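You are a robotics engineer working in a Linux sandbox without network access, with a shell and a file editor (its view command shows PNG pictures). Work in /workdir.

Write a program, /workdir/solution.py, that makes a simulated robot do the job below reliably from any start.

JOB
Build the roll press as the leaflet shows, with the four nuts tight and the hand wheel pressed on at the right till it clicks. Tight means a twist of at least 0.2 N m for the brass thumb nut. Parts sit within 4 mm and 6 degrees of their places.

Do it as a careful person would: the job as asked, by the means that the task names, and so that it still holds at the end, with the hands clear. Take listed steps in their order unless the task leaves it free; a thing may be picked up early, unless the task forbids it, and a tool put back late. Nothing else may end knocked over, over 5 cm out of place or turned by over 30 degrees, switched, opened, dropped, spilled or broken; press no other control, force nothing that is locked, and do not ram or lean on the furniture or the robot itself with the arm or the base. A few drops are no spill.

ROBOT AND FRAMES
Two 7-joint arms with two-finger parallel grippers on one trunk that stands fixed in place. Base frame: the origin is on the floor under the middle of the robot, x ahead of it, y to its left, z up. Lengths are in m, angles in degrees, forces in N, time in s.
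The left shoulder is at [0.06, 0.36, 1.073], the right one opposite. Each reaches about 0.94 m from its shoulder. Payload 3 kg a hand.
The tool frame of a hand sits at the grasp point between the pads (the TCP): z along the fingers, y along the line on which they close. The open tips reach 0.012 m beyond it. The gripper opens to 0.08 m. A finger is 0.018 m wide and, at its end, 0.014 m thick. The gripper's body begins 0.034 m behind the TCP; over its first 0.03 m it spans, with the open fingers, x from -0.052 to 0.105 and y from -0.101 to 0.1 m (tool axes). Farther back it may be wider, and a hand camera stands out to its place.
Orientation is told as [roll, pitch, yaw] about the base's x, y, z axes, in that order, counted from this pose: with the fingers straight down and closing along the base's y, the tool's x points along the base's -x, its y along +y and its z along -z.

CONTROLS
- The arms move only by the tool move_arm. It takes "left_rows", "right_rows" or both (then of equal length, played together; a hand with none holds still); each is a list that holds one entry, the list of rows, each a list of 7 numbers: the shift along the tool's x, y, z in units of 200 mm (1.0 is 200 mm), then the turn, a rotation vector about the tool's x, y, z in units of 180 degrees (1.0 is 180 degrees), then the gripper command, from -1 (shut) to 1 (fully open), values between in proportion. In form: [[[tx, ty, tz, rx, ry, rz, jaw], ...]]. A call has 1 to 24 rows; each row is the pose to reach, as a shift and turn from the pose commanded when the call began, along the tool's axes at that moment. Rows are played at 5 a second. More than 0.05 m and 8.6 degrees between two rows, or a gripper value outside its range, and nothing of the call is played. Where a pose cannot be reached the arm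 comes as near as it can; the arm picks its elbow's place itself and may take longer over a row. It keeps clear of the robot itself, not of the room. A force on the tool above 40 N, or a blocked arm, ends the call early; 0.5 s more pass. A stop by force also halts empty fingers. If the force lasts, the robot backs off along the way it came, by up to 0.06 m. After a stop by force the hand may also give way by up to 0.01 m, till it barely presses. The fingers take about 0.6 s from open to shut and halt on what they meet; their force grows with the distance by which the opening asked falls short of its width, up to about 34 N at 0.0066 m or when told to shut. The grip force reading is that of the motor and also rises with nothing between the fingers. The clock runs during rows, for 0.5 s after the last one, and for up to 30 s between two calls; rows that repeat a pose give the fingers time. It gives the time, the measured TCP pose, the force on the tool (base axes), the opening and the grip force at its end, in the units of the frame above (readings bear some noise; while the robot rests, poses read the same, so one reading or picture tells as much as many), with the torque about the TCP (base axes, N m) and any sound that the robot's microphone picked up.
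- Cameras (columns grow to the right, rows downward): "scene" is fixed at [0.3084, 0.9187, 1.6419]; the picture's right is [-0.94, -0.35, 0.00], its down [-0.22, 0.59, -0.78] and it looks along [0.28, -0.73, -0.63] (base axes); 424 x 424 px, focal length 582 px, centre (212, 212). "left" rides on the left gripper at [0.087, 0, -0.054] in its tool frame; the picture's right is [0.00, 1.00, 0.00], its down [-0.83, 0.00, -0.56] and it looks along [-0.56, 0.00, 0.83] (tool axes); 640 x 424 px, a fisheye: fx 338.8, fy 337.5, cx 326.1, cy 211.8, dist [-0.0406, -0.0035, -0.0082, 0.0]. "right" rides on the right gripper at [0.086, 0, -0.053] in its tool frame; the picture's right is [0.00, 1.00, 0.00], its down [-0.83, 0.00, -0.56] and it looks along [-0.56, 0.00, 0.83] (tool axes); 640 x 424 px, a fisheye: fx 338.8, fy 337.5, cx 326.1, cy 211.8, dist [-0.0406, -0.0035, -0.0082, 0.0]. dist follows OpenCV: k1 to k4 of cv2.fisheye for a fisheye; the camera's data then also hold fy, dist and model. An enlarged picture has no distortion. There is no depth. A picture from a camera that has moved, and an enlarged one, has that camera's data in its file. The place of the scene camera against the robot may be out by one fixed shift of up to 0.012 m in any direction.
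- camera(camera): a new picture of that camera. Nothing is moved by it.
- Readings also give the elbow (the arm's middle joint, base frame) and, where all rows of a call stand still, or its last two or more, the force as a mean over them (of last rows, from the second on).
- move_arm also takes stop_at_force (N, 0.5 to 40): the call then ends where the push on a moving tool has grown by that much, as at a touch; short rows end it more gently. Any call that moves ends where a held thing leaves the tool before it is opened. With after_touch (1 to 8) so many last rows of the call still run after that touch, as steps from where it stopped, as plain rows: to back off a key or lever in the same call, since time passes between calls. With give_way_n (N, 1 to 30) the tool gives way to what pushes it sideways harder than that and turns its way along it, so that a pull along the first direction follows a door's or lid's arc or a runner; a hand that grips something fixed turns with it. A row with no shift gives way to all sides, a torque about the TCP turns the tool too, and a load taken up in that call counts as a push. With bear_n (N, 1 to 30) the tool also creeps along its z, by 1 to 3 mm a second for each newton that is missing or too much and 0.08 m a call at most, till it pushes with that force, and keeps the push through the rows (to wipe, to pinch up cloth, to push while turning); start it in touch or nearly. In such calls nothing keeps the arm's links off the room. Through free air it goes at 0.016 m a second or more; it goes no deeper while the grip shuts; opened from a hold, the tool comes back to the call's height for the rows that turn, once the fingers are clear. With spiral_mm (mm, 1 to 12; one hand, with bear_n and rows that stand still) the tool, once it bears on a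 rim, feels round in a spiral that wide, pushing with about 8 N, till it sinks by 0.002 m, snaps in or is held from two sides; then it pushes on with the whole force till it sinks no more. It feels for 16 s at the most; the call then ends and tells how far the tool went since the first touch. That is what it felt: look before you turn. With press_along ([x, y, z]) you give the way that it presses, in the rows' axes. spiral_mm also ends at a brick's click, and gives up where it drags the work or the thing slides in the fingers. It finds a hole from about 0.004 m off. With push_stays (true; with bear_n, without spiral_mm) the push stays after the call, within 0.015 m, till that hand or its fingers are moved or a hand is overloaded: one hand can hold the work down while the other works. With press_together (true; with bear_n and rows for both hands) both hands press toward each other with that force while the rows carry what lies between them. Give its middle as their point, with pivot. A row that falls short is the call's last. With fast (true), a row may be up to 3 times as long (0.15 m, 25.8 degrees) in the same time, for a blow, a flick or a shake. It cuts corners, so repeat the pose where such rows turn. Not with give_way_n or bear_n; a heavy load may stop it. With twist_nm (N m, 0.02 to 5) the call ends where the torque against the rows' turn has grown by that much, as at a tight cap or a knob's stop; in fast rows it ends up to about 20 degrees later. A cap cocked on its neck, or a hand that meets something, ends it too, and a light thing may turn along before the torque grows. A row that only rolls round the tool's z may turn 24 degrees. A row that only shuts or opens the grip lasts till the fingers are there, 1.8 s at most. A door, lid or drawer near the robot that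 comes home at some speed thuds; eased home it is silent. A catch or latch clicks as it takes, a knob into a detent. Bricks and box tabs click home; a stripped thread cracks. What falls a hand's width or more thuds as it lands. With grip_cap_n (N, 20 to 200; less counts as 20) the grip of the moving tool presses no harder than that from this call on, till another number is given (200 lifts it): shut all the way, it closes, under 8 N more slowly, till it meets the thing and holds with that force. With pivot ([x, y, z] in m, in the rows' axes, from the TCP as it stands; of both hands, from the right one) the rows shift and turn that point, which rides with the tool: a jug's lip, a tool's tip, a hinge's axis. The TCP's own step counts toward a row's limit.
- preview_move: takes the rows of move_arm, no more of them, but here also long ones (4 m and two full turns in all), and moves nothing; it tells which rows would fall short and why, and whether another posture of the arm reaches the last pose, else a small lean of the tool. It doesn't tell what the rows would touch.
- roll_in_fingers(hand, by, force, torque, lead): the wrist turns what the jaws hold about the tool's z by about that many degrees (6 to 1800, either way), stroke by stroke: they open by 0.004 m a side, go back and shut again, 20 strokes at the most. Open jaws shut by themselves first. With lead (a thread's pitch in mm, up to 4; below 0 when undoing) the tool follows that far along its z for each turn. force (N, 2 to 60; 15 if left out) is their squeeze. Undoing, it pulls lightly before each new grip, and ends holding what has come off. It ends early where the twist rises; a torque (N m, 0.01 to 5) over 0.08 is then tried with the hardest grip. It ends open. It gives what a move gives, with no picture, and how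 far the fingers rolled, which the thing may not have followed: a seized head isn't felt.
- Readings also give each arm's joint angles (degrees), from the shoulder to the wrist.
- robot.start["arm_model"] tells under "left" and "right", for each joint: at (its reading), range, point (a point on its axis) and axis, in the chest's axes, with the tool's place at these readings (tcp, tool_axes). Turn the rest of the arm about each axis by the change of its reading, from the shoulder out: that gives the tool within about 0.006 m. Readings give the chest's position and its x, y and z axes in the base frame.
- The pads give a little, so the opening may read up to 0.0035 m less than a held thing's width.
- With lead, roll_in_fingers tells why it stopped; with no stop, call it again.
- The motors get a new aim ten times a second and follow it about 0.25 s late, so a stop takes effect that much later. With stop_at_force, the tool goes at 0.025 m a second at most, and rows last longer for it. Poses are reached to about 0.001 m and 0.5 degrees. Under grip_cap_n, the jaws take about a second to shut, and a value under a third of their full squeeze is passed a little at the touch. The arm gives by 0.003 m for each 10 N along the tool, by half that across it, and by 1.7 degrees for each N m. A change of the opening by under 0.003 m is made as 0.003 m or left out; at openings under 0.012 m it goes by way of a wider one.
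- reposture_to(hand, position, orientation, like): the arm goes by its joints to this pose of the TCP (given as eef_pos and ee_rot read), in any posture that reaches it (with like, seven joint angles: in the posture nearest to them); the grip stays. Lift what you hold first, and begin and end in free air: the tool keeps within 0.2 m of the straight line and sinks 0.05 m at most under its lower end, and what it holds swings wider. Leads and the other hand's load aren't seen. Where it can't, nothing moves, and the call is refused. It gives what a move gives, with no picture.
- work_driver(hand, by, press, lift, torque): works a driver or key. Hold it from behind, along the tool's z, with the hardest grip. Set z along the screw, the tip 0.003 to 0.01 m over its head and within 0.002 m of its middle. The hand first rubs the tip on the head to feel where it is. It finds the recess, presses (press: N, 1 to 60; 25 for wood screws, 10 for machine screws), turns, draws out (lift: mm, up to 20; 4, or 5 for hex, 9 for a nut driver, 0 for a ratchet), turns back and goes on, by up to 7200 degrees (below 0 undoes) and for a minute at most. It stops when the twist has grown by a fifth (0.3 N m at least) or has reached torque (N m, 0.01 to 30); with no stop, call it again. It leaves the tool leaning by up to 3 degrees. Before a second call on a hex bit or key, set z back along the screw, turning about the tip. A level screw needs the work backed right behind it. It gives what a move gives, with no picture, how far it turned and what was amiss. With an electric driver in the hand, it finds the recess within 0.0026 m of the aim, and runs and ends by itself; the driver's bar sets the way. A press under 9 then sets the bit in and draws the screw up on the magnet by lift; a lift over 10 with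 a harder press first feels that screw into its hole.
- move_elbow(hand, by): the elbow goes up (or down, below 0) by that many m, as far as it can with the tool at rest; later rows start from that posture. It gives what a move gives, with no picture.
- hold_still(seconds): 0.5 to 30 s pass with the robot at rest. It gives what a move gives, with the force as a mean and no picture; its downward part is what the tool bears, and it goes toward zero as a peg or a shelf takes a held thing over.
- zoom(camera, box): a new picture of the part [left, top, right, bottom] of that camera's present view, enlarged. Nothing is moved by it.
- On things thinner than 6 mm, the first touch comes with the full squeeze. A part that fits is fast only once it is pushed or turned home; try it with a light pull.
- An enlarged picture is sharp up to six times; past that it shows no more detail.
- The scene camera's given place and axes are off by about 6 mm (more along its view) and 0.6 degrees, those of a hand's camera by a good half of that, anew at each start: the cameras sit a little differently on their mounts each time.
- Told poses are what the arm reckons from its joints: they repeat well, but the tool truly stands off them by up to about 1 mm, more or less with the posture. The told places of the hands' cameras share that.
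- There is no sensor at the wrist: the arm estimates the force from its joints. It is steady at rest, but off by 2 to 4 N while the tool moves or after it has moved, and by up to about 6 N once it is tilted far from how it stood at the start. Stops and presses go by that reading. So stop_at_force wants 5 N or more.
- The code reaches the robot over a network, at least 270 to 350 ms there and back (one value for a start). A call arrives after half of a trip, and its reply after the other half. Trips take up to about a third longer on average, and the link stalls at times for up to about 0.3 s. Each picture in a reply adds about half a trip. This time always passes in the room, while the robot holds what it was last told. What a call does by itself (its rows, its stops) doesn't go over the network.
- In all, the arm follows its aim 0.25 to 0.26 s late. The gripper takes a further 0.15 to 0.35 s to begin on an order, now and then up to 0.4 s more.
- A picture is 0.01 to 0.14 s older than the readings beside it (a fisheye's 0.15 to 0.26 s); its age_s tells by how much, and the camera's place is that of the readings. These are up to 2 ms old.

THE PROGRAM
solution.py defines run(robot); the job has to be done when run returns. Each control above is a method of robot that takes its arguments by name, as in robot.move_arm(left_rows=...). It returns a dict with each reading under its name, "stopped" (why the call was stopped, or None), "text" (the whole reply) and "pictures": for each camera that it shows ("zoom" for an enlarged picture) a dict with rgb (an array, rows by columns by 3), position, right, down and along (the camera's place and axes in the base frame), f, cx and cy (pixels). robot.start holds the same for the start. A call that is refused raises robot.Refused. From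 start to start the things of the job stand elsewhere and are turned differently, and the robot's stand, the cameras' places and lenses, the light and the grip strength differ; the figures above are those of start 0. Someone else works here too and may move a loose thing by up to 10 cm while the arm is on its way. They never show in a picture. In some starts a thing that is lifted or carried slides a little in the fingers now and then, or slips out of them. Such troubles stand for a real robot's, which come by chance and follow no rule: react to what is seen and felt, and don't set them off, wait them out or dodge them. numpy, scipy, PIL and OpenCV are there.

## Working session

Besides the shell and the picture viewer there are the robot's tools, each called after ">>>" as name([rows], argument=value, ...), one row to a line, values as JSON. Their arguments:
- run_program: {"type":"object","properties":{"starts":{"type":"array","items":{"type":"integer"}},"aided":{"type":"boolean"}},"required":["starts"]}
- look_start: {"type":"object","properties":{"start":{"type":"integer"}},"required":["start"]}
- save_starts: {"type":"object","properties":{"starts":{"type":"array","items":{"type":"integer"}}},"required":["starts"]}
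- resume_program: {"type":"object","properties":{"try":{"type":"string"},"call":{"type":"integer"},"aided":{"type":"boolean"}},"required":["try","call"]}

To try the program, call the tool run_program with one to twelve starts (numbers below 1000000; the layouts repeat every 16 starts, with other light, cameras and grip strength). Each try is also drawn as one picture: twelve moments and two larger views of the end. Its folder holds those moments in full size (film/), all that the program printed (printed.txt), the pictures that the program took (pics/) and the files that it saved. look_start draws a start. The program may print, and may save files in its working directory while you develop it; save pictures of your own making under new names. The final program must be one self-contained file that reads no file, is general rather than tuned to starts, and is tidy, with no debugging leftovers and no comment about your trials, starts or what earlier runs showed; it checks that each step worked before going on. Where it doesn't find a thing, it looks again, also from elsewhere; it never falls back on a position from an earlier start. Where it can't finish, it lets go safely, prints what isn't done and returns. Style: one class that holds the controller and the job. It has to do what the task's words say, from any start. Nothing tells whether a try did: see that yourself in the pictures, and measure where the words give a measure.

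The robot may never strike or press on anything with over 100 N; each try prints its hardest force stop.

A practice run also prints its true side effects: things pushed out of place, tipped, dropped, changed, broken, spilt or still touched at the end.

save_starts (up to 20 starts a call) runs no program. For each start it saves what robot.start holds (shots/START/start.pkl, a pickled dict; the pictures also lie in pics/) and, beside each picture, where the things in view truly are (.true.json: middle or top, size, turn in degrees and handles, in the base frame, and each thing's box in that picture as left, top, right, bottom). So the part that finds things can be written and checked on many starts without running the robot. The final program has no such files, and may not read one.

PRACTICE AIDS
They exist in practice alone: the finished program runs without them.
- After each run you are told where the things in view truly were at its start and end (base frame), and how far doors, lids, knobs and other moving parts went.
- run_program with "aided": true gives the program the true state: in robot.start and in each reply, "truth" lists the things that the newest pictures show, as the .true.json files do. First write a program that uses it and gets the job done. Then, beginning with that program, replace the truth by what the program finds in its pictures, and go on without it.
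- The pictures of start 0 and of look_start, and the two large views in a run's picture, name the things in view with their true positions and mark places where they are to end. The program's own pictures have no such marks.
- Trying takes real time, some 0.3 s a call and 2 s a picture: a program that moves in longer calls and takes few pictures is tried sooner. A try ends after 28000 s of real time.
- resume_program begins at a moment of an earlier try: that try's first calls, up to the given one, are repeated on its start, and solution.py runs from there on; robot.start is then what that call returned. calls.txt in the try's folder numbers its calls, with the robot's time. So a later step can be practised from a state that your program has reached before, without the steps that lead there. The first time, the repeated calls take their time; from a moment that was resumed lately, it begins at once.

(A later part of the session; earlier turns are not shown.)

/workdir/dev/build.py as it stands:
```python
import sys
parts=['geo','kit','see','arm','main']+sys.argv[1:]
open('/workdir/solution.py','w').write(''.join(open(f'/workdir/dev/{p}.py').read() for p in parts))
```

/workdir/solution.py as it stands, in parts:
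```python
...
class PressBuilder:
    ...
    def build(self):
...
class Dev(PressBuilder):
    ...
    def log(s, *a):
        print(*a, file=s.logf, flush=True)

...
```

```bash
cd /workdir && sed -n 1,330p dev/main.py
```

```text
# ---------------------------------------------------------------- the job

PITCH_MM = 1.25
TIGHT_NM = 0.32
NUT_DOWN = 121 * MM
FAIR_COST = 75


class Setback(Exception):
    """Something went wrong that another attempt may put right."""


class PressBuilder:
    """Finds the kit, and builds the press from it step by step."""

    def __init__(self, robot):
        self.robot = robot
        self.read = dict(robot.start)
        self.aim = {hand: self.tool(hand) for hand in SIDES}
        self.jaw = {hand: 0.08 for hand in SIDES}
        self.lens = {hand: self.view_of(robot.start["pictures"][hand], np.eye(4)) for hand in SIDES}
        self.mount = {hand: inv(self.tool(hand)) @ self.lens[hand].told for hand in SIDES}
        self.fix = {hand: np.eye(4) for hand in SIDES}
        self.held = {hand: None for hand in SIDES}
        self.parked = set()
        self.table = 0.75
        self.base = {}
        self.ground = np.full(CELLS.shape[:2], HIDDEN, np.uint8)
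        self.bench = np.abs(CELLS[..., 0] - 0.75) < 0.2
        self.cradle = None
        self.wall = np.zeros((0, 3))
        self.loose, self.built, self.shunned = [], [], []

    # ------------------------------------------------------------ moving

    def tool(self, hand):
        axes = Rotation.from_euler("xyz", self.read[hand + "_ee_rot"], degrees=True).as_matrix()
        return pose(self.read[hand + "_eef_pos"], axes) @ DOWN

    def width(self, hand):
        return self.read[hand + "_grip_width"]

    def order(self, hand, control, /, **arguments):
        """Calls a control that moves a hand, and gives its reply."""
        reply = getattr(self.robot, control)(**arguments)
        self.read.update(reply)
        self.aim[hand] = self.tool(hand)
        self.parked.discard(hand)
        return reply

    def play(self, hand, path, **options):
        """Plays tool poses as rows. Gives the reason if they ended early."""
        for first in range(0, len(path), 24):
            piece = path[first:first + 24]
            shifts = [inv(self.aim[hand]) @ tool for tool in piece]
            rows = [[*(shift[:3, 3] / 0.2).tolist(), *(turn_of(shift) / 180).tolist(), self.jaw[hand] / 0.04 - 1]
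                    for shift in shifts]
            reply = self.order(hand, "move_arm", **{hand + "_rows": [rows]}, **options)
            miss = inv(piece[-1]) @ self.tool(hand)
            trouble = reply["stopped"] or next((name for name in reply if "out of reach" in name), None)
            if trouble or np.linalg.norm(miss[:3, 3]) > 0.012:
                return trouble or "the arm fell short"
            self.aim[hand] = piece[-1] @ pose(0.3 * miss[:3, 3]) @ turn(0.3 * turn_of(miss))
        return None

    def move(self, hand, tool, step=0.04, settle=0, **options):
        """Goes straight to a tool pose. Gives the reason if it did not get there."""
        path = between(tool_numbers(hand, self.aim[hand]), tool_numbers(hand, tool), step)
        return self.play(hand, [pose_of(numbers) for numbers in path] + [tool] * settle, **options)

    def shift(self, hand, by, **options):
        return self.move(hand, within_reach(hand, pose(by) @ self.aim[hand], MM), **options)

    def set_jaws(self, hand, opening, rows=2):
        self.jaw[hand] = float(np.clip(opening, 0, 0.08))
        self.play(hand, [self.aim[hand]] * rows)

    def travel(self, hand, goal, settle=3):
        """Goes to a tool pose, with the hand and its load passing over everything on the way."""
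        start, end = tool_numbers(hand, self.aim[hand]), tool_numbers(hand, goal)
        track = np.vstack([start, between(start, end, 0.04)])
        opening, points, load = max(self.jaw[hand], self.width(hand)), self.obstacles(hand), self.held[hand]
        for numbers in track:
            bodies = limbs(hand, pose_of(numbers), opening)
            if load:
                bodies.append((KINDS[load.name].shape.solids, pose_of(numbers) @ load.pose))
            rise = max(height_over(bodies, points, 13 * MM), self.table + 15 * MM - lowest(bodies))
            numbers[2] = min(numbers[2] + rise, self.table + 0.4)
        heights = ndimage.maximum_filter1d(track[:, 2], 3)
        track[:, 2] = np.minimum(np.maximum.accumulate(heights), np.maximum.accumulate(heights[::-1])[::-1])
        track = [start, *(tool_numbers(hand, within_reach(hand, pose_of(numbers), 3 * MM)) for numbers in track), end]
        path = [pose_of(numbers) for a, b in zip(track, track[1:]) for numbers in between(a, b, 0.046)]
        trouble = self.play(hand, path + [goal] * settle)
        if trouble:
            self.shunned.append((hand, goal))
            raise Setback(trouble)

    def untwist(self, hand):
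        """Brings the arm back to its plain posture, elbow up, high over the table."""
        at = self.aim[hand][:3, 3]
        bearing = heading(at - SHOULDERS[hand])
        try:
            self.order(hand, "reposture_to", hand=hand, position=at.tolist(), orientation=[0.0, 0.0, float(bearing)],
                       like=[-float(bearing), 25.0, 0.0, 95.0, 0.0, 60.0, 0.0])
        except self.robot.Refused as refusal:
            raise Setback(f"the {hand} arm cannot change its posture") from refusal

    def twisted(self, hand):
        angles = self.read[hand + "_joint angles"]
        return abs(angles[2]) > 35 or abs(angles[0]) > 75

    def park(self, hand):
        if hand not in self.parked:
            side = SIDES[hand]
            self.travel(hand, tool_pose([0.6, 0.7 * side, self.table + 0.28], 20 * side), settle=0)
            if self.twisted(hand):
                self.untwist(hand)
            self.parked.add(hand)

    def take_turn(self, hand):
        """Clears the other arm out of the way."""
        self.park("left" if hand == "right" else "right")

    # ------------------------------------------------------------ seeing

    @staticmethod
    def view_of(picture, fix):
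        u, _, v = np.linalg.svd(np.stack([picture["right"], picture["down"], picture["along"]], 1))
        told = pose(picture["position"], u @ v)
        lab = cv2.cvtColor(picture["rgb"].astype(np.float32) / 255, cv2.COLOR_RGB2Lab)
        return Record(rgb=picture["rgb"], lab=lab, edges=edge_maps(lab), told=told, eye=told @ fix,
                      focal=np.array([picture["f"], picture.get("fy", picture["f"])]), dist=picture.get("dist"),
                      centre=np.array([picture["cx"], picture["cy"]]) - 0.5)

    def picture(self, hand, of=None):
        """A picture from a hand's camera, enlarged if it is to be of some points."""
        if of is None:
            picture = self.robot.camera(camera=hand)["pictures"][hand]
        else:
            pixels = to_pixels(self.lens[hand], carry(inv(self.tool(hand) @ self.mount[hand] @ self.fix[hand]), of))
            box_ = [*np.clip(pixels.min(0) - 16, 0, [560, 344]), *np.clip(pixels.max(0) + 16, 80, [640, 424])]
            picture = self.robot.zoom(camera=hand, box=[int(side) for side in box_])["pictures"]["zoom"]
        view = self.view_of(picture, self.fix[hand])
        view.hand, view.tool, view.opening = hand, view.told @ inv(self.mount[hand]), self.width(hand)
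        return view

    def press(self, hand):
        """The base and the parts on it, as shapes with their poses."""
        if hand not in self.base:
            return []
        return [(BASE, self.base[hand])] + [(KINDS[name].shape, self.base[hand] @ goal) for name, goal in self.built]

    def covers(self, view):
        return [(gripper_cover(view.opening), view.tool), *self.press(view.hand)]

    def obstacles(self, hand, but=None):
        """Points on everything that stands on the table."""
        if hand not in self.base:
            return np.zeros((0, 3))
        things = [(name, self.base[hand] @ goal) for name, goal in self.built]
        things += [(part.name, part.pose) for part in self.loose if part is not but]
        things += [("cradle", self.cradle)] * (self.cradle is not None)
        return np.vstack([carry(self.base[hand], BASE_POINTS), self.wall,
                          *(carry(frame, KINDS[name].points) for name, frame in things)])

    def labels_of(self, view):
        """What a picture shows of the table, with the cradle marked."""
        labels = label_table(view, self.table, self.covers(view), self.bench)
        cradle = find_cradle(view, labels, self.table, self.covers(view), self.bench)
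        if cradle is not None:
            self.cradle = cradle
        if self.cradle is not None:
            plate = swell(hides(KINDS["cradle"].shape, self.cradle, view.eye[:3, 3], self.table), 3)
            labels[plate & (labels == GOLD)] = YELLOW
        return labels

    def note_parts(self, view, around=None):
        """Brings the list of loose parts up to date from a picture, everywhere or only around a point."""
        labels = self.labels_of(view)
        self.ground = np.where(labels == HIDDEN, self.ground, labels)
        bounds = self.bench & (labels != HIDDEN)
        if around is not None:
            bounds &= np.linalg.norm(CELLS - around[:2], axis=-1) < 0.13
        slots = [] if self.cradle is None else [lying("short roll", 0, self.cradle @ pose(slot), 1) for slot in SLOTS]
        slots = [slot for slot in slots if not any(overlap(slot, part) for part in self.loose if "roll" in part.name)]
        cells = {part: hides(KINDS[part.name].shape, part.pose, view.eye[:3, 3], self.table)
                 for part in self.loose + slots}
        hints = [part for part in cells if bounds[cells[part]].sum() > 0.5 * cells[part].sum()]
        found = find_parts(view, labels, self.table, self.covers(view), bounds, hints)
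        for old in list(self.loose):
            old.fresh = False
            rivals = [part for part in found if overlap(part, old)]
            closer = around is not None or np.linalg.norm((view.eye - old.pose)[:3, 3]) < 1.15 * old.range
            bare = np.isin(labels[cells[old]], (PLAIN, YELLOW)).sum() > 0.85 * cells[old].sum()
            if rivals and not closer and old.proof > max(part.proof for part in rivals) - 0.15:
                found = [part for part in found if part not in rivals]
            elif rivals or (bare and closer):
                self.loose.remove(old)
        for part in found:
            part.fresh, part.cells = True, None
        self.loose += found

    def look_over(self, hand, spot, yaw=None, height=0.21):
        """Looks at the table around a spot, from well above it."""
        yaw = heading(spot - SHOULDERS[hand]) if yaw is None else yaw
        at = np.array([*spot[:2], self.table + height]) - 0.04 * turn(yaw * Z)[:3, 0]
        self.take_turn(hand)
        self.jaw[hand] = 0.08
        self.travel(hand, within_reach(hand, tool_pose(at, yaw), 0.02))
        self.note_parts(self.picture(hand))

    def survey_views(self):
        for hand, side in SIDES.items():
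            self.take_turn(hand)
            for y in (0.47, 0.12):
                self.travel(hand, within_reach(hand, tool_pose([0.74, side * y + 0.03, self.table + 0.33], -90 * side,
                                                               (20 * side, 0)), 0.02))
                yield self.picture(hand)

    def survey(self):
        """Finds the base, sets both cameras right on it, and maps the table."""
        views = list(self.survey_views())
        blue = np.zeros(CELLS.shape[:2], bool)
        for view in views:
            blue |= label_table(view, self.table + BASE_HEIGHT, self.covers(view), self.bench) == BLUE
        blobs = patches(blue & (np.abs(CELLS[..., 0] - 0.75) < 0.2), 10000)
        if not blobs:
            raise Setback("the base is not to be seen")
        middle, _, _ = cv2.minAreaRect(CELLS[max(blobs, key=np.sum)].astype(np.float32))
        guess = pose([*middle, self.table + BASE_HEIGHT])
        for hand in reversed(SIDES):
            guess = self.base[hand] = self.calibrate(hand, guess)
        self.table = np.mean([base[2, 3] for base in self.base.values()]) - BASE_HEIGHT
        for view in views:
            view.eye = view.told @ self.fix[view.hand]
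        self.map_table(views)

    def map_table(self, views):
        labelled = [label_table(view, self.table, self.covers(view), self.bench) for view in views]
        self.bench, self.wall = map_bench(labelled, self.table, self.base["left"][:3, 3])
        for view in views:
            self.labels_of(view)
        for view in views:
            self.note_parts(view)

    def calibrate(self, hand, guess):
        """Fits the base, and how the camera sits on the hand, to views from several sides."""
        side, terms = SIDES[hand], []
        self.take_turn(hand)
        for offset, yaw, lean in (((-0.04, 0.03, 0.19), 0, (0, 0)), ((-0.06, -0.03, 0.2), 55, (0, 0)),
                                  ((-0.09, 0.0, 0.2), -10, (0, -25)), ((-0.02, 0.11, 0.22), -90, (-25, -10)),
                                  ((-0.02, 0.07, 0.2), -90, (0, 0)), ((-0.07, 0.05, 0.22), -100, (15, -30))):
            at = guess[:3, 3] + np.array(offset) * [1, side, 1]
            self.travel(hand, within_reach(hand, tool_pose(at, side * yaw, (side * lean[0], lean[1])), 0.015))
            view = self.picture(hand, carry(guess, BASE_POINTS))
            terms.append((view, BASE, lambda n, told=view.told: inv(told @ nudge(n[:6])) @ slide(guess, n[6:]),
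                          [(gripper_cover(view.opening), inv(self.mount[hand]))]))
        numbers, hits = fit_edges(terms, [4, 4, 6, 0.5, 0.5, 0.5, 30, 30, 30, 10],
                                  [20, 16, 12, 10, 8, 6, 4, 3, 2, 1.5, 1, 1])
        if min(found.mean() for found in hits) < 0.4:
            raise Setback("the base does not look as it should")
        self.fix[hand] = nudge(numbers[:6])
        return slide(guess, numbers[6:])

    def search(self, name):
        """Looks over the whole table from low down, until a part of this kind shows."""
        middle = self.base["left"][:3, 3]
        for x, y, yaw in itertools.product((0.66, 0.88), (0.17, -0.17, 0.4, -0.4, 0.6, -0.6), (None, 80)):
            spot = np.array([x, middle[1] + y, 0])
            hand = self.nearer_hand(spot)
            if self.bench[tuple(cell_of(spot))]:
                self.look_over(hand, spot, yaw and -SIDES[hand] * yaw)
            if any(part.name == name for part in self.loose):
                return
        raise Setback(f"no {name} is to be seen")

    @staticmethod
    def nearer_hand(spot):
        return "left" if spot[1] > 0 else "right"

    # ------------------------------------------------------------ planning

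    def shun(self, hand, tools):
        """A cost for tool poses like those that have gone wrong before."""
        cost = np.zeros(tools.shape[:-2])
        for tried, tool in self.shunned:
            if tried == hand:
                cost += 60 * ((np.linalg.norm(tools[..., :3, 3] - tool[:3, 3], axis=-1) < 0.16)
                              & ((tools[..., :3, :3] * tool[:3, :3]).sum((-1, -2)) > 2.8))
        return cost

    def table_station(self, hand, name, frame, but, skews=((0, 0),)):
        """The ways of holding a part that lies, or is to lie, on the table."""
        kind, points = KINDS[name], self.obstacles(hand, but)
        points = points[np.linalg.norm(points[:, :2] - frame[:2, 3], axis=1) < 0.45]
        own, posts = carry(frame, kind.points), carry(self.base[hand], POST_POINTS)

        def extra(hold, tools):
            bodies, hovers = limbs(hand, tools, hold.opening), tools @ pose(-APPROACH * Z)
            able = (lowest(bodies) > self.table + 2 * MM) & (spare_reach(hand, hovers) > 2 * MM)
            able[able] = least_gaps([(solids, frames[able]) for solids, frames in bodies], posts) > 3 * MM
            away = np.linalg.norm((hovers - self.aim[hand])[:, :3], axis=(1, 2))
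            return np.where(able, self.shun(hand, tools) + 8 * np.minimum(away, 0.4) + away, np.inf)

        def check(hold, tool):
            if clearances([(PALM, tool)], own, Z, np.zeros(1))[0] < 3 * MM:
                return np.inf, None
            lengths = np.linspace(0, APPROACH, 6)
            return crowding(clearances(limbs(hand, tool, hold.opening), points, -tool[:3, 2], lengths).min()), None

        return Station(hand, kind, frame, extra, check, skews)

    def way_in(self, hand, name, goal):
        """The direction in which a part goes on, how far it goes once it has met the press, and the least
        part of that over which the hand has to lead it."""
        if name == "wheel":
            return self.base[hand][:3, 1], 16.5 * MM, 16.5 * MM
        length = POST_TIP - carry(goal, KINDS[name].points)[:, 2].min()
        return -Z, length, length if "roll" in name else min(length, 20 * MM)

    def lead(self, hand, name, goal, hold, tool, points):
        """How far short of a part's place the hand has to let go, and the cost of doing it so."""
        way, length, least = self.way_in(hand, name, goal)
        start = pose(-(length + STAND_OFF) * way) @ tool
        lengths = STAND_OFF + np.linspace(0, length, int(length / (3 * MM)) + 2)
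        room = clearances(limbs(hand, start, hold.opening), points, way, lengths)
        room[spare_reach(hand, start + np.multiply.outer(lengths, pose(way) - np.eye(4))) < 2 * MM] = -1
        room = np.minimum.accumulate(room)
```

```bash
cd /workdir && sed -n 330,640p dev/main.py
```

```text
        room = np.minimum.accumulate(room)
        last = max(np.searchsorted(lengths, STAND_OFF + least - 1e-6), np.sum(room > 3 * MM) - 1)
        short = lengths[-1] - lengths[last]
        if lowest(limbs(hand, pose(-short * way) @ tool, hold.opening)) < self.table + 10 * MM:
            return np.inf, short
        return crowding(room[last] + 2 * MM) + 0.2 * short / MM, short

    def press_station(self, hand, name, goal):
        """The ways of holding a part to put it on the press."""
        way, length, least = self.way_in(hand, name, goal)
        points, frame = self.obstacles(hand), self.base[hand] @ goal
        early = pose(-(length - least) * way)

        def extra(_, tools):
            return np.where(np.isfinite(strain(hand, pose(-(least + STAND_OFF) * way) @ tools)),
                            self.shun(hand, tools), np.inf)

        return Station(hand, KINDS[name], early @ frame, extra,
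                       lambda hold, tool: self.lead(hand, name, goal, hold, inv(early) @ tool, points))

    def free_poses(self, part):
        """Poses at which a part could be set down, each with how far it is tipped from upright."""
        kind, middle = KINDS[part.name], self.base["left"][:3, 3]
        bare = (self.ground == PLAIN) & ~swell(~self.bench, 15)
        points = self.obstacles("left", part)
        cells = cell_of(points[points[:, 2] < self.table + 0.05])
        bare[tuple(np.clip(cells, 0, np.array(bare.shape) - 1).T)] = False
        room = ndimage.distance_transform_edt(bare) * CELL
        worth = np.minimum(room, 0.06) - 0.12 * np.linalg.norm(CELLS - [0.63, 0.3 * middle[1]], axis=-1)
        for _ in range(6):
            spot = CELLS[np.unravel_index(worth.argmax(), worth.shape)]
            worth[np.linalg.norm(CELLS - spot, axis=-1) < 0.06] = -1
            for rest, period in kind.rests:
                tipped = tipping(kind, rest)
                for yaw in range(0, period, 30) if part.rest or not tipped else ():
                    frame = pose([*spot, self.table]) @ turn(yaw * Z) @ rest
                    if room[tuple(cell_of(carry(frame, kind.points)).T)].min() > 12 * MM:
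                        yield frame, tipped

    def plan(self, name, goals):
        """The next move toward filling one of the goals: onto the press, or else to a better place on the table."""
        parts = [part for part in self.loose if part.name == name]
        targets = [(goal, self.press_station(hand, name, goal)) for goal in goals for hand in SIDES]
        best = None
        for skews in ([(0, 0)], SKEWS.get(name)):
            if not skews or (best and best.cost < FAIR_COST):
                break
            sources = [(part, self.table_station(hand, name, part.pose, part, skews))
                       for part in parts for hand in SIDES]
            options = [(grip_bounds(source, target).min(), part, source, goal, target)
                       for part, source in sources for goal, target in targets if source.hand == target.hand]
            for _, part, source, goal, target in sorted(options, key=lambda option: option[0]):
                move = cheapest_move(source, target, best.cost if best else np.inf)
                if move:
                    best, move.part, move.goal = move, part, goal
        if best and best.cost < FAIR_COST:
            return best
        for part in [best.part] if best else parts:
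            detour = self.plan_detour(part, [source for owner, source in sources if owner is part], targets,
                                      best.cost - 30 if best else np.inf)
            if detour:
                return detour
        return best

    def plan_detour(self, part, sources, targets, ceiling):
        """The best move that sets a part down again where, or as, it is easier to take on."""
        kind, options, best = KINDS[part.name], [], None
        for frame, tipped in self.free_poses(part):
            stations = {hand: self.table_station(hand, part.name, frame, part) for hand in SIDES}
            onward = [(stations[target.hand], target) for _, target in targets]
            better = tipped < tipping(kind, part.pose) - 1 or np.linalg.norm((frame - part.pose)[:2, 3]) > 0.15
            stranded = 400 + 2 * tipped if better else np.inf
            bound = min(stranded, *(grip_bounds(*pair).min() for pair in onward))
            options += [(bound + grip_bounds(source, stations[source.hand]).min(), source, stations, onward, stranded)
                        for source in sources]
        for bound, source, stations, onward, stranded in sorted(options, key=lambda option: option[0])[:25]:
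            move = cheapest_move(source, stations[source.hand], ceiling) if bound < ceiling else None
            if move:
                later = [cheapest_move(*pair, ceiling - move.cost) for pair in onward]
                cost = move.cost + min([stranded] + [second.cost for second in later if second])
                if cost < ceiling:
                    best, ceiling, move.part, move.goal = move, cost, part, None
        return best

    # ------------------------------------------------------------ handling

    def approach(self, name, goals):
        """Brings a hand over a part that it has just seen there, and gives the move planned for it."""
        for _ in range(10):
            if not any(part.name == name for part in self.loose):
                self.search(name)
            move = self.plan(name, goals)
            if not move:
                self.loose = [part for part in self.loose if part.name != name]
                raise Setback(f"no way to take the {name}")
            hand, spot = move.hand, move.part.pose[:3, 3]
            hover = move.pick.tool @ pose(-APPROACH * Z)
            off = inv(self.aim[hand]) @ hover
            if move.part.fresh and np.linalg.norm(off[:3, 3]) < 0.02 and np.linalg.norm(turn_of(off)) < 20:
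                return move
            self.take_turn(hand)
            self.jaw[hand] = move.grip.opening
            self.travel(hand, hover)
            self.note_parts(self.picture(hand), spot)
            if any(part is move.part for part in self.loose):
                self.loose = [part for part in self.loose if part is not move.part]
                self.shunned.append((hand, hover))
            if not any(part.name == name and part.fresh for part in self.loose):
                self.look_over(hand, spot)
                for part in self.loose:
                    part.fresh = False
        raise Setback(f"the {name} is never where it was seen")

    def pick_up(self, move):
        hand, part, tool = move.hand, move.part, move.pick.tool
        self.jaw[hand], part.fresh = move.grip.opening, False
        trouble = self.move(hand, tool @ pose(-0.6 * APPROACH * Z)) or self.move(hand, tool, stop_at_force=8)
        if np.linalg.norm((self.tool(hand) - tool)[:3, 3]) < 4 * MM:
            self.set_jaws(hand, 0)
            trouble = abs(self.width(hand) - move.grip.width + MM) > 3 * MM and "the grip is not on the part"
        if trouble:
            self.set_jaws(hand, move.grip.opening)
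            self.shift(hand, -APPROACH * tool[:3, 2])
            self.shunned.append((hand, tool))
            raise Setback(trouble)
        self.loose = [other for other in self.loose if other is not part]
        self.held[hand] = Record(name=part.name, grip=move.grip, pose=inv(move.grip.tool))
        trouble = self.shift(hand, 0.025 * Z, step=0.013)
        if trouble:
            raise Setback(trouble)

    def check_hold(self, hand):
        """Finds how the part sits in the fingers."""
        load, view = self.held[hand], self.picture(hand)
        if abs(self.width(hand) - load.grip.width) > 5 * MM:
            raise Setback(f"the {load.name} has slipped out")
        camera, best = inv(view.eye) @ view.tool, (0.0, load.pose)
        for start in ([0, 0, 0], [0, 6, 0], [0, 12, 0], [6, 3, 0], [-6, 3, 0], [0, 3, 14], [0, 3, -14]):
            rough = nudge([start[0], 0, start[1], 0, start[2], 0]) @ load.pose
            term = (view, KINDS[load.name].shape, lambda numbers: camera @ nudge(numbers) @ rough,
                    [(gripper_cover(view.opening), camera)])
            numbers, (hits,) = fit_edges([term], [5, 0.5, 5, 0.5, 8, 0.5], [5, 4, 3, 2, 1.5, 1, 1])
            best = max(best, (hits.mean(), nudge(numbers) @ rough), key=lambda entry: entry[0])
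            if best[0] > 0.75:
                break
        if best[0] < 0.45:
            raise Setback(f"the {load.name} sits askew in the fingers")
        load.pose = best[1]

    def tool_for(self, hand, frame):
        """The tool pose that puts the held part at a pose, or at one that looks the same, with the least turn."""
        tools = frame @ KINDS[self.held[hand].name].same @ inv(self.held[hand].pose)
        return tools[(tools[:, :3, :3] * self.aim[hand][:3, :3]).sum((1, 2)).argmax()]

    def let_go(self, hand, way):
        """Opens the fingers and draws them away."""
        load, self.held[hand] = self.held[hand], None
        self.set_jaws(hand, load.grip.opening, rows=3)
        trouble = self.shift(hand, way, settle=3)
        if trouble:
            raise Setback(trouble)

    def set_down(self, move):
        hand, load = move.hand, self.held[move.hand]
        self.travel(hand, within_reach(hand, pose(0.03 * Z) @ move.place.tool, 2 * MM))
        self.check_hold(hand)
        tool = self.tool_for(hand, move.place.frame)
        self.move(hand, pose(-MM * Z) @ tool, settle=2, stop_at_force=10)
        if self.tool(hand)[2, 3] > tool[2, 3] + 6 * MM:
            raise Setback(f"the {load.name} does not reach the table")
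        self.let_go(hand, -APPROACH * tool[:3, 2])
        self.note_parts(self.picture(hand), move.place.frame[:3, 3])

    def feel_in(self, hand, start, end, way):
        """Leads the held part from one tool pose to another, trying a little to each side where it butts."""
        across = turn(0 * Z)[:3, :3] if abs(way[2]) > 0.5 else turn(90 * X)[:3, :3]
        for x, y in ((0, 0), (0, 1.6), (0, -1.6), (1.4, 0.8), (-1.4, -0.8), (1.4, -0.8), (-1.4, 0.8)):
            aside = pose(across @ [x * MM, y * MM, 0])
            trouble = self.move(hand, aside @ start, step=0.02) or self.move(hand, aside @ end, stop_at_force=9)
            left = (end - self.tool(hand))[:3, 3] @ way
            if abs(self.width(hand) - self.held[hand].grip.width) > 5 * MM:
                raise Setback(f"the {self.held[hand].name} has slipped out")
            if not trouble or left < 4.5 * MM:
                return
            start = pose(-(left + 5 * MM) * way) @ end
            self.shift(hand, -5 * MM * way)
        raise Setback(f"the {self.held[hand].name} does not go on")

    def put_on(self, move):
        hand, goal, load = move.hand, move.goal, self.held[move.hand]
        way, length, least = self.way_in(hand, load.name, goal)
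        self.travel(hand, pose(-(least + STAND_OFF) * way) @ move.place.tool)
        self.check_hold(hand)
        tool = self.tool_for(hand, self.base[hand] @ goal)
        cost, short = self.lead(hand, load.name, goal, load.grip, tool, self.obstacles(hand))
        if not np.isfinite(cost):
            raise Setback(f"the {load.name} has slid too far in the fingers")
        start = pose(-(length + 6 * MM) * way) @ tool
        self.feel_in(hand, start, pose((1.5 * MM * (short == 0) - short) * way) @ tool, way)
        if load.name == "wheel":
            self.press_home(hand, way)
        self.let_go(hand, -(max(length - short, 0.02) + 0.03) * way)
        self.confirm(hand, load.name, goal)
        self.built.append((load.name, goal))

    def press_home(self, hand, way):
        self.shift(hand, 0.012 * way, step=0.002, stop_at_force=30)

    def seen_at(self, view, name, goal):
        """How well a picture bears a part out near its place on the press, and how far it is off, in mm."""
        frame = self.base[view.hand] @ goal
        term = (view, KINDS[name].shape, lambda numbers: inv(view.eye) @ slide(frame, numbers),
                in_camera(view, self.covers(view)))
        numbers, (hits,) = fit_edges([term], [1.5, 1.5, 3, 1], [3, 2, 1.5, 1, 1])
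        return hits.mean(), numbers[:3]

    def confirm(self, hand, name, goal):
        view = self.picture(hand, carry(self.base[hand] @ goal, KINDS[name].points))
        share, off = self.seen_at(view, name, goal)

    def tighten(self, goal):
        """Screws a nut down that sits on its post."""
        hand = self.nearer_hand((self.base["left"] @ goal)[:3, 3])
        at = (self.base[hand] @ goal)[:3, 3] + 5 * MM * Z
        bearing = heading(at - SHOULDERS[hand])
        tools = [tool_pose(at, bearing - 45 * SIDES[hand], -lean * turn(bearing * Z)[:2, 1]) for lean in range(12)]
        tool = next((tool for tool in tools if spare_reach(hand, tool) > 6 * MM), tools[-1])
        self.take_turn(hand)
        self.jaw[hand] = 0.04
        self.travel(hand, within_reach(hand, pose(0.035 * Z) @ tool, 3 * MM), settle=0)
        trouble = self.move(hand, tool, stop_at_force=8)
        for _ in range(6):
            if not trouble:
                trouble = self.order(hand, "roll_in_fingers", hand=hand, by=1800, lead=PITCH_MM,
                                     torque=TIGHT_NM)["stopped"]
        self.jaw[hand] = 0.04
        self.shift(hand, 0.05 * Z, settle=3)
        if "twist" not in (trouble or ""):
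            raise Setback("the nut does not come tight")
        self.built = [entry for entry in self.built if entry[1] is not goal]
        down = pose([*goal[:2, 3], NUT_DOWN])
        self.confirm(hand, "nut", down)
        self.built.append(("nut", down))

    def recover(self):
        """Frees both hands after a setback."""
        for hand, load in self.held.items():
            if load and abs(self.width(hand) - load.grip.width) > 5 * MM:
                self.held[hand] = None
                self.set_jaws(hand, 0.08, rows=4)
                self.look_over(hand, self.tool(hand)[:3, 3])
            elif load:
                self.put_aside(hand)

    def put_aside(self, hand):
        """Sets the held part down on the table, whichever way that is possible."""
        load = self.held[hand]
        best = None
        for frame, tipped in self.free_poses(Record(name=load.name, rest=1)):
            place = self.table_station(hand, load.name, frame, None).best(KINDS[load.name].grips.index(load.grip))
            if not best or place.cost + tipped < best[0]:
                best = place.cost + tipped, place
        self.set_down(Record(hand=hand, place=best[1]))

    def persist(self, action, *arguments):
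        """Carries an action out, with several attempts."""
        for left in reversed(range(5)):
            try:
                self.recover()
                return action(*arguments)
            except Setback as setback:
                self.tell(f"setback: {setback}")
                if not left:
                    raise

    def tell(self, text):
        print(text)

    def fit_one(self, name, goals):
        """Puts a part on at one of the goals, and gives that goal."""
        for _ in range(5):
            move = self.approach(name, goals)
            self.pick_up(move)
            if move.goal is not None:
                self.put_on(move)
                return move.goal
            self.set_down(move)
        raise Setback(f"no way to bring the {name} to the press")

    def do_step(self, step):
        name, goals = step[0][0], [goal for _, goal in step]
        while goals:
            done = self.persist(self.fit_one, name, goals)
            goals = [goal for goal in goals if goal is not done]
            if name == "nut":
                self.persist(self.tighten, done)

    def build(self):
        left = steps()
        try:
            self.persist(self.survey)
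            while left:
                self.do_step(left[0])
                left.pop(0)
        except Setback as setback:
            print(f"Not done: {', '.join(step[0][0] for step in left)} ({setback}).")
        for hand in SIDES:
            self.park(hand)
```

```bash
cd /workdir && cat dev/see.py dev/ev.py dev/ev2.py dev/lay.py
```

```text
# ---------------------------------------------------------------- finding things on the table

CELL = 2 * MM
PROOF = 0.52
CELLS = np.stack(np.meshgrid(np.arange(0.44, 1.12, CELL), np.arange(-0.9, 0.9, CELL), indexing="ij"), -1)


def cells_at(height):
    return np.dstack([CELLS, np.full(CELLS.shape[:2], height)])


def cast(eye, points, height):
    """Where the rays from the eye through points meet a level plane."""
    return eye + (points - eye) * ((eye[2] - height) / np.maximum(eye[2] - points[..., 2:], 1e-3))


def paint(image, spots, value=1):
    """Fills the convex hull of spots given as (column, row)."""
    hull = cv2.convexHull(np.round(np.clip(spots, -2000, 2000) * 8).astype(np.int32))
    cv2.fillConvexPoly(image, hull, value, shift=3)


def swell(mask, cells):
    return cv2.dilate(mask.astype(np.uint8), cv2.getStructuringElement(cv2.MORPH_ELLIPSE, (2 * cells + 1,) * 2)) > 0


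def patches(mask, least, most=np.inf):
    """The solid patches of a mask whose area, in square mm, lies between two bounds."""
    mask = cv2.morphologyEx(mask.astype(np.uint8), cv2.MORPH_OPEN, np.ones((3, 3), np.uint8))
    count, numbers, stats, _ = cv2.connectedComponentsWithStats(swell(mask, 1).astype(np.uint8))
    return [numbers == n for n in range(1, count) if least < stats[n, cv2.CC_STAT_AREA] * (CELL / MM) ** 2 < most]


def label_table(view, height, covers, bench):
    """The colour class that a picture shows at each cell of the table's plane."""
    hidden = np.zeros(view.rgb.shape[:2], np.uint8)
    for thing, frame in covers:
        for points in thing.hulls:
            paint(hidden, to_pixels(view, carry(inv(view.eye) @ frame, points)))
    points = carry(inv(view.eye), cells_at(height))
    pixels = to_pixels(view, points)
    seen = (in_picture(view, pixels) & (unit(points)[..., 2] > 0.55)
            & (np.linalg.norm(CELLS - view.eye[:2, 3], axis=-1) < 1.8 * (view.eye[2, 3] - height))
            & (sample(swell(hidden, 3).astype(np.uint8), pixels) == 0))
    rgb = sample(cv2.GaussianBlur(view.rgb.astype(np.float32), (0, 0), 0.7), pixels)
    log = np.log(rgb + 4)
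    tone = np.dstack([log.mean(2), log[..., 0] - log[..., 1], log[..., 1] - log[..., 2]])
    grey = seen & bench & (np.abs(tone[..., 1]) < 0.17) & (np.abs(tone[..., 2] - 0.12) < 0.2)
    if grey.sum() < 100:
        return np.full(seen.shape, HIDDEN, np.uint8)
    typical = table = np.median(tone[grey], 0)
    likely = seen * np.exp(-((tone[..., 1] - typical[1]) / 0.065) ** 2)
    coarse = np.s_[::5, ::5]
    for slack in (0.35, 0.2, 0.15):
        misfit = ((tone - table)[coarse] / [slack, 0.1, 0.1]) ** 2
        weight = (likely[coarse] * np.exp(-misfit.sum(2)))[..., None]
        smooth = cv2.GaussianBlur(np.dstack([weight * tone[coarse], weight]), (0, 0), 2.5)
        table = cv2.resize((smooth[..., :3] + 0.01 * typical) / (smooth[..., 3:] + 0.01), seen.shape[::-1])
    bright, red, warm = np.moveaxis(tone - table, -1, 0)
    tests = {HIDDEN: ~seen, RED: (red > 0.3) & (warm < 0.6 * red), BLUE: warm < -0.45, FLOOR: red < -0.22,
             GOLD: (warm > 0.22) & (red > -0.05), GLARE: rgb[..., 0] > 245, DARK: bright < -0.25, LIGHT: bright > 0.22}
    return np.select(list(tests.values()), list(tests), PLAIN).astype(np.uint8)


def outline(thing, frame, eye, height, size):
    """The cells that a thing hides from the eye, in a square centred on the cell behind its middle."""
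    image = np.zeros((size, size), np.uint8)
    centre = cast(eye, frame[:3, 3], height)
    for points in thing.hulls:
        paint(image, (cast(eye, carry(frame, points), height) - centre)[:, 1::-1] / CELL + size // 2)
    return image


def cell_of(points):
    return np.round((points[..., :2] - CELLS[0, 0]) / CELL).astype(int)


def window(image, cell, size, outside):
    """The square of an image that is centred on a cell."""
    shift = np.float32([[1, 0, size // 2 - cell[1]], [0, 1, size // 2 - cell[0]]])
    return cv2.warpAffine(image, shift, (size, size), flags=cv2.INTER_NEAREST, borderValue=outside)


def hides(thing, frame, eye, height):
    """The cells that a thing hides from the eye."""
    image = np.zeros(CELLS.shape[:2], np.uint8)
    for points in thing.hulls:
        paint(image, (cast(eye, carry(frame, points), height)[:, :2] - CELLS[0, 0])[:, ::-1] / CELL)
    return image > 0


def lying(name, rest, frame, slack=6):
    """A part on the table: its kind, its way of resting, its pose, and by how many steps that may be off."""
    return Record(name=name, rest=rest, pose=frame, slack=slack, fresh=False)


def match_outline(name, labels, blob, eye, height):
    """For each way that a kind can lie, the pose whose outline best covers its colours near a blob."""
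    kind, spots = KINDS[name], np.argwhere(blob)
    cell = np.round((spots.min(0) + spots.max(0)) / 2).astype(int)
    size = 2 * int(np.linalg.norm(kind.points, axis=1).max() * 1.4 / CELL + 4) + 1
    slack = max(np.ptp(spots, axis=0).max() // 2 - size // 5, 6)
    wide = size + 2 * slack
    worth = kind.weights[window(labels, cell, wide, HIDDEN)]
    worth = np.where(swell(window(blob.astype(np.uint8), cell, wide, 0), 3), worth, np.minimum(worth, 0))

    def behind(shift, rest):
        spot = np.array([*(CELLS[tuple(cell)] + shift * CELL), height])
        return pose(cast(eye, spot, height + rest[2, 3]) - rest[:3, 3])

    def trial(rest, yaw):
        image = outline(kind.shape, behind(0, rest) @ turn(yaw * Z) @ rest, eye, height, size)
        gains = cv2.matchTemplate(worth, image.astype(np.float32), cv2.TM_CCORR)
        return gains.max() * (CELL / MM) ** 2, yaw, *np.unravel_index(gains.argmax(), gains.shape)

    found = []
    for number, (rest, period) in enumerate(kind.rests):
        best = max(trial(rest, yaw) for yaw in range(0, min(period, 180), 18))
        if period > 1:
            best = max(best, trial(rest, best[1] - 6), trial(rest, best[1] + 6))
        gain, yaw, *shift = best
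        found += [(gain, lying(name, number, behind(np.array(shift) - slack, rest) @ turn((yaw + half) * Z) @ rest))
                  for half in range(0, period, 180)]
    return found


def guesses_at(blob, labels, eye, height):
    """Parts that a blob may show: those whose outlines fit it best, and round ones under its bright spots."""
    colours = np.bincount(labels[blob], minlength=HIDDEN + 1) * (CELL / MM) ** 2
    ranked = sorted((entry for name, kind in KINDS.items()
                     if name not in ("long roll", "cradle") and colours @ (kind.weights > 0.5) > 100
                     for entry in match_outline(name, labels, blob, eye, height)),
                    key=lambda entry: -entry[0] * (1.5 if entry[1].rest == 0 else 1))
    guesses = [guess for gain, guess in ranked[:7] if gain > 0.5 * ranked[0][0]]
    for spot in patches(blob & np.isin(labels, (LIGHT, GLARE, RED)), 120, 1000):
        middle = np.array([*CELLS[spot].mean(0), height])
        for name in ("spring", "nut", "wheel"):
            half = KINDS[name].rests[0][0][2, 3]
            guesses.append(lying(name, 0, pose(cast(eye, middle, height + 2 * half) - half * Z)))
    return guesses


def slide(frame, numbers):
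    """A pose moved by x, y, z in mm and turned about the vertical by degrees."""
    return pose(frame[:3, 3] + np.asarray(numbers[:3]) * MM, turn(numbers[3] * Z)[:3, :3] @ frame[:3, :3])


def in_camera(view, covers):
    return [(thing, inv(view.eye) @ frame) for thing, frame in covers]


def refine(guess, view, labels, height, covers):
    """A part with its edges fitted to a picture, and with how well edges and colours bear it out."""
    kind, eye = KINDS[guess.name], view.eye[:3, 3]
    term = view, kind.shape, lambda numbers: inv(view.eye) @ slide(guess.pose, numbers), in_camera(view, covers)
    ticks = 1.25 * np.arange(-guess.slack, guess.slack + 1)
    numbers, hits = best_fit(term, [ticks, ticks, [0], 2 * ticks if kind.rests[guess.rest][1] > 1 else [0]],
                             [9, 9, 0.01, 15])
    part = lying(guess.name, guess.rest, slide(guess.pose, numbers), guess.slack)
    part.cells, part.range = hides(kind.shape, part.pose, eye, height), np.linalg.norm(part.pose[:3, 3] - eye)
    inside = np.append(labels[part.cells], HIDDEN)
    around = np.append(labels[swell(part.cells, 5) & ~swell(part.cells, 2)], HIDDEN)
    part.whole = (np.concatenate([inside, around]) != HIDDEN).mean()
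    part.free = np.isin(around, (PLAIN, YELLOW, HIDDEN)).mean()
    part.share, part.fill = hits.mean(), kind.weights[inside].mean()
    part.proof = part.share + 0.3 * part.fill + 0.4 * (part.free - 1) - 0.15 * (part.rest > 0)
    part.merit = (part.proof - 0.4) * len(hits) + 0.1 * part.fill * len(inside)
    return part


def name_roll(part, view, labels, height):
    """Tells the long roll from the short one, and which way it lies, by looking for its stub at both ends."""
    patch = np.stack(np.meshgrid(np.arange(-9, 10), np.arange(-83, -71, 2), 0), -1)[:, :, 0] * MM
    contrasts = []
    for end in spins(Z, 180):
        points = carry(part.pose @ end, patch)
        pixels = to_pixels(view, carry(inv(view.eye), points))
        cells = np.clip(cell_of(cast(view.eye[:3, 3], points, height)), 0, np.array(labels.shape) - 1)
        across = sample(view.lab, pixels).mean(0)
        contrast = np.minimum(*(np.linalg.norm(across[6:13] - flank.mean(0), axis=1) for flank in (across[:3], across[-3:])))
        contrasts.append(contrast.max() if (labels[cells[..., 0], cells[..., 1]] != HIDDEN).all() else np.nan)
    if any(contrast > 15 for contrast in contrasts):
        part.name, part.pose = "long roll", part.pose @ spins(Z, 180)[np.nanargmax(contrasts)]
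    elif all(contrast < 3 for contrast in contrasts):
        part.name = "short roll"


def find_parts(view, labels, height, covers, bounds, hints):
    """The loose parts that a picture shows among the cells of a mask. Hints are parts as they may well lie."""
    found, taken = [], np.zeros(labels.shape, bool)
    trials = [refine(hint, view, labels, height, covers) for hint in hints]
    sure = [part for part in trials if part.proof > (0.65 if "roll" in part.name else 0.9)]
    fresh = bounds
    for _ in range(3):
        settled = np.any([taken] + [swell(part.cells, 3) for part in sure], 0)
        for blob in patches(~np.isin(labels, (PLAIN, YELLOW, BLUE, FLOOR, HIDDEN)) & ~settled, 150, 20000):
            if bounds[blob].mean() > 0.5 and fresh[blob].any():
                trials += [refine(guess, view, labels, height, covers)
                           for guess in guesses_at(blob, labels, view.eye[:3, 3], height)]
        before = taken
        for part in sorted(trials, key=lambda part: -part.merit):
            if part.proof > PROOF and part.whole > 0.5 and taken[part.cells].mean() < 0.4:
                found.append(part)
                taken = taken | swell(part.cells, 3)
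        labels, fresh = np.where(taken & (labels != HIDDEN), PLAIN, labels), swell(taken & ~before, 2)
    for part in found:
        if "roll" in part.name:
            name_roll(part, view, labels, height)
    return [part for part in found if part.whole > 0.85]


def find_cradle(view, labels, height, covers, bench):
    """The pose of the rolls' cradle, if a picture shows all of it."""
    for blob in patches(swell((labels == GOLD) & bench, 8), 12000):
        _, guess = match_outline("cradle", labels, blob, view.eye[:3, 3], height)[0]
        trials = [refine(lying("cradle", 0, guess.pose @ turn(yaw * Z)), view, labels, height, covers)
                  for yaw in (0, 90)]
        best = max(trials, key=lambda trial: trial.share)
        if best.share > 0.45 and best.fill > 0.45 and best.whole > 0.9:
            return best.pose
    return None


def overlap(one, other):
    points = carry(inv(one.pose) @ other.pose, KINDS[other.name].points)
    solids = KINDS[one.name].shape.solids
    return min(gap_to(solid, points).min() for solid in solids) < -MM or np.linalg.norm(points.mean(0)) < 0.012


def map_bench(labelled, height, base):
    """The cells on which parts may lie, and points on the leaflet that leans back behind the base."""
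    seen = np.sum([labels != HIDDEN for labels in labelled], 0)
    other = np.sum([~np.isin(labels, (PLAIN, HIDDEN)) for labels in labelled], 0)
    x, y = CELLS[:, 0, 0], CELLS[0, :, 1]
    off = other.sum(1) > 0.6 * seen.sum(1)
    front = x[off & (x < base[0] - 0.1)].max(initial=x[0])
    rows = (x > front) & (x < front + 0.38)
    off = other[rows].sum(0) > 0.75 * seen[rows].sum(0)
    sides = y[off & (y < base[1] - 0.2)].max(initial=y[0]), y[off & (y > base[1] + 0.2)].min(initial=y[-1])
    bench = (x > front)[:, None] & (y > sides[0]) & (y < sides[1])
    behind = bench & np.any([labels == LIGHT for labels in labelled], 0) & (CELLS[..., 0] > base[0] + 0.1)
    wall = [np.zeros((0, 3))]
    for sheet in patches(behind, 9000):
        sheet = np.maximum.accumulate(sheet, 0)
        bench &= ~sheet
        foot = np.array([[*CELLS[sheet[:, n].argmax(), n], height] for n in np.flatnonzero(sheet.any(0))[::6]])
        wall += [foot + [0.2 * up, 0, up] for up in np.arange(0, 0.3, 0.015)]
    return bench & (np.hypot(CELLS[..., 0], np.abs(CELLS[..., 1]) - 0.36) < 1.04), np.vstack(wall)
from types import SimpleNamespace
import sys,pickle,glob,os,time
sys.path.insert(0,'/workdir/dev')
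src=''.join(open(f'/workdir/dev/{p}.py').read() for p in ['geo','kit','see','arm','main'])
exec(compile(src,'sol','exec'))
np.set_printoptions(suppress=True,precision=2,linewidth=220)
from off import tile
PAL=np.array([[150,150,150],[20,20,20],[255,255,255],[30,140,200],[0,0,230],[230,80,0],[0,240,240],[120,120,0],[255,200,255],[60,0,60]],np.uint8)
def pic(path):
    d=pickle.load(open(path,'rb')); v=SimpleNamespace(**d)
    v.rgb=cv2.imdecode(v.png,1)[:,:,::-1].copy(); v.lab=cv2.cvtColor(v.rgb.astype(np.float32)/255,cv2.COLOR_RGB2Lab); v.path=path; v.edges=edge_maps(v.lab)
    return v
def state(run,which=0):
    f=sorted(glob.glob(f'{run}/state_*.pkl'))[which]
    b=PressBuilder.__new__(PressBuilder); b.__dict__.update(pickle.load(open(f,'rb'))); return b
def pics(run,pat='*'):
    out=[pic(p) for p in sorted(glob.glob(f'{run}/p[0-9]*_{pat}.pkl'))]
    return out
def draw(view,items,scale=1,crop=None,names=None,covers=()):
    im=cv2.resize(view.rgb[:,:,::-1],None,fx=scale,fy=scale,interpolation=cv2.INTER_CUBIC); allp=[]
    for k,(thing,frame) in enumerate(items):
        _,px,_=lay_edges(view,thing,inv(view.eye)@frame,covers); allp.append(px)
        for p in px: cv2.circle(im,tuple(np.round(((p+0.5)*scale-0.5)*16).astype(int)),8,(0,255,0),-1,cv2.LINE_AA,4)
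        if names and len(px): cv2.putText(im,names[k],tuple((px.max(0)*scale).astype(int)),0,0.45,(255,0,255),1,cv2.LINE_AA)
    if crop:
        p=np.vstack(allp)*scale; lo=np.maximum(p.min(0)-crop,0).astype(int); hi=(p.max(0)+crop).astype(int); im=im[lo[1]:hi[1],lo[0]:hi[0]]
    return im
def labim(l): return PAL[l][::-1,::-1].copy()
KIND={'black saddle block':'saddle','bronze middle block':'middle','silver cap block':'cap','red die spring':'spring','brass thumb nut':'nut','short steel roll':'short roll','long drive roll':'long roll','black hand wheel':'wheel'}
exec(open('/workdir/dev/ev.py').read())
from multiprocessing import Pool
def nums(hand,t):
    n=tool_numbers(hand,t); return f'{n[0]*1000:.0f},{n[1]*1000:.0f},{n[2]*1000:.0f} y{n[3]:.0f} l{np.hypot(n[4],n[5]):.0f} sp{spare_reach(hand,t)*1000:.0f}'
def one(run):
  b=state(run)
  if 'cradle' not in b.__dict__:
    b.bench=np.abs(CELLS[...,0]-0.75)<0.2; b.cradle=None; b.loose=[]; b.ground=np.full(CELLS.shape[:2],HIDDEN,np.uint8)
    V=pics(run,'survey_views')
    for v in V: v.eye=v.told@b.fix[v.hand]
    b.map_table(V)
  out=run; tot=0
  for step in steps():
    name,goals=step[0][0],[g for _,g in step]
    n=0
    while goals and n<8:
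      t=time.time(); m=b.plan(name,goals); n+=1; tot=max(tot,time.time()-t)
      if not m: out+=f'\n  NO {name}'; break
      if m.cost>float(sys.argv[1]) or m.goal is None: out+=f'\n  {name[:5]} {m.hand[0]} c{m.cost:.0f} w{m.grip.width*1000:.0f} {nums(m.hand,m.pick.tool)} -> {"TABLE" if m.goal is None else "press"} {nums(m.hand,m.place.tool)}'
      b.loose.remove(m.part); b.aim[m.hand]=m.place.tool
      if m.goal is None:
        k=KINDS[name]; f=m.place.frame; rest=int(np.argmax([max((r@k.same)[:,2,:3]@f[2,:3]) for r,_ in k.rests]))
        b.loose.append(lying(name,rest,f))
      else:
        goals=[g for g in goals if g is not m.goal]; b.built.append((name,m.goal if name!='nut' else pose([*m.goal[:2,3],NUT_DOWN])))
  return out+f'\n  slowest {tot:.1f}s'
if __name__=='__main__':
  cv2.setNumThreads(1)
  for o in Pool(2).map(one,sys.argv[2:]): print(o)
import json,glob
KIND={'black saddle block':'saddle','bronze middle block':'middle','silver cap block':'cap','red die spring':'spring','brass thumb nut':'nut','short steel roll':'short','long drive roll':'long'}
def layout(s):
    d={}
    for f in glob.glob(f'/workdir/shots/{s}/pics/*.true.json'):
        for t in json.load(open(f))['things']:
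            d[(KIND.get(t['name'],t['name']),*t['centre'])]=t
    return [(k[0],t['centre'],t.get('yaw',0)) for k,t in sorted(d.items())]
if __name__=='__main__':
  for s in range(16):
    out={}
    for k,c,y in layout(s): out.setdefault(k[:3],[]).append(f'{c[0]:.2f},{c[1]:.2f}'+(f'@{y:.0f}' if k in('long',) else ''))
    print(s,'|'.join(k+' '+' '.join(v) for k,v in out.items()).replace('0.','.'))
```

```bash
cd /workdir && cat > dev/r_full.py <<'EOF'


def run(robot):
    d = Dev(robot)
    try:
        d.build()
    except Exception:
        d.log(traceback.format_exc()); print("error")
    d.log(f"END t{d.read['t']} real{time.time()-d.t0:.0f}")
EOF
python3 dev/build.py hook r_full && python3 -c "import ast;ast.parse(open('solution.py').read())" && ls runs
```

```text
002_start12
003_start12
004_start12
005_start0
005_start1
005_start11
005_start14
005_start3
005_start7
006_start14
007_start0
007_start1
007_start11
007_start2
007_start3
007_start5
007_start7
007_start8
```

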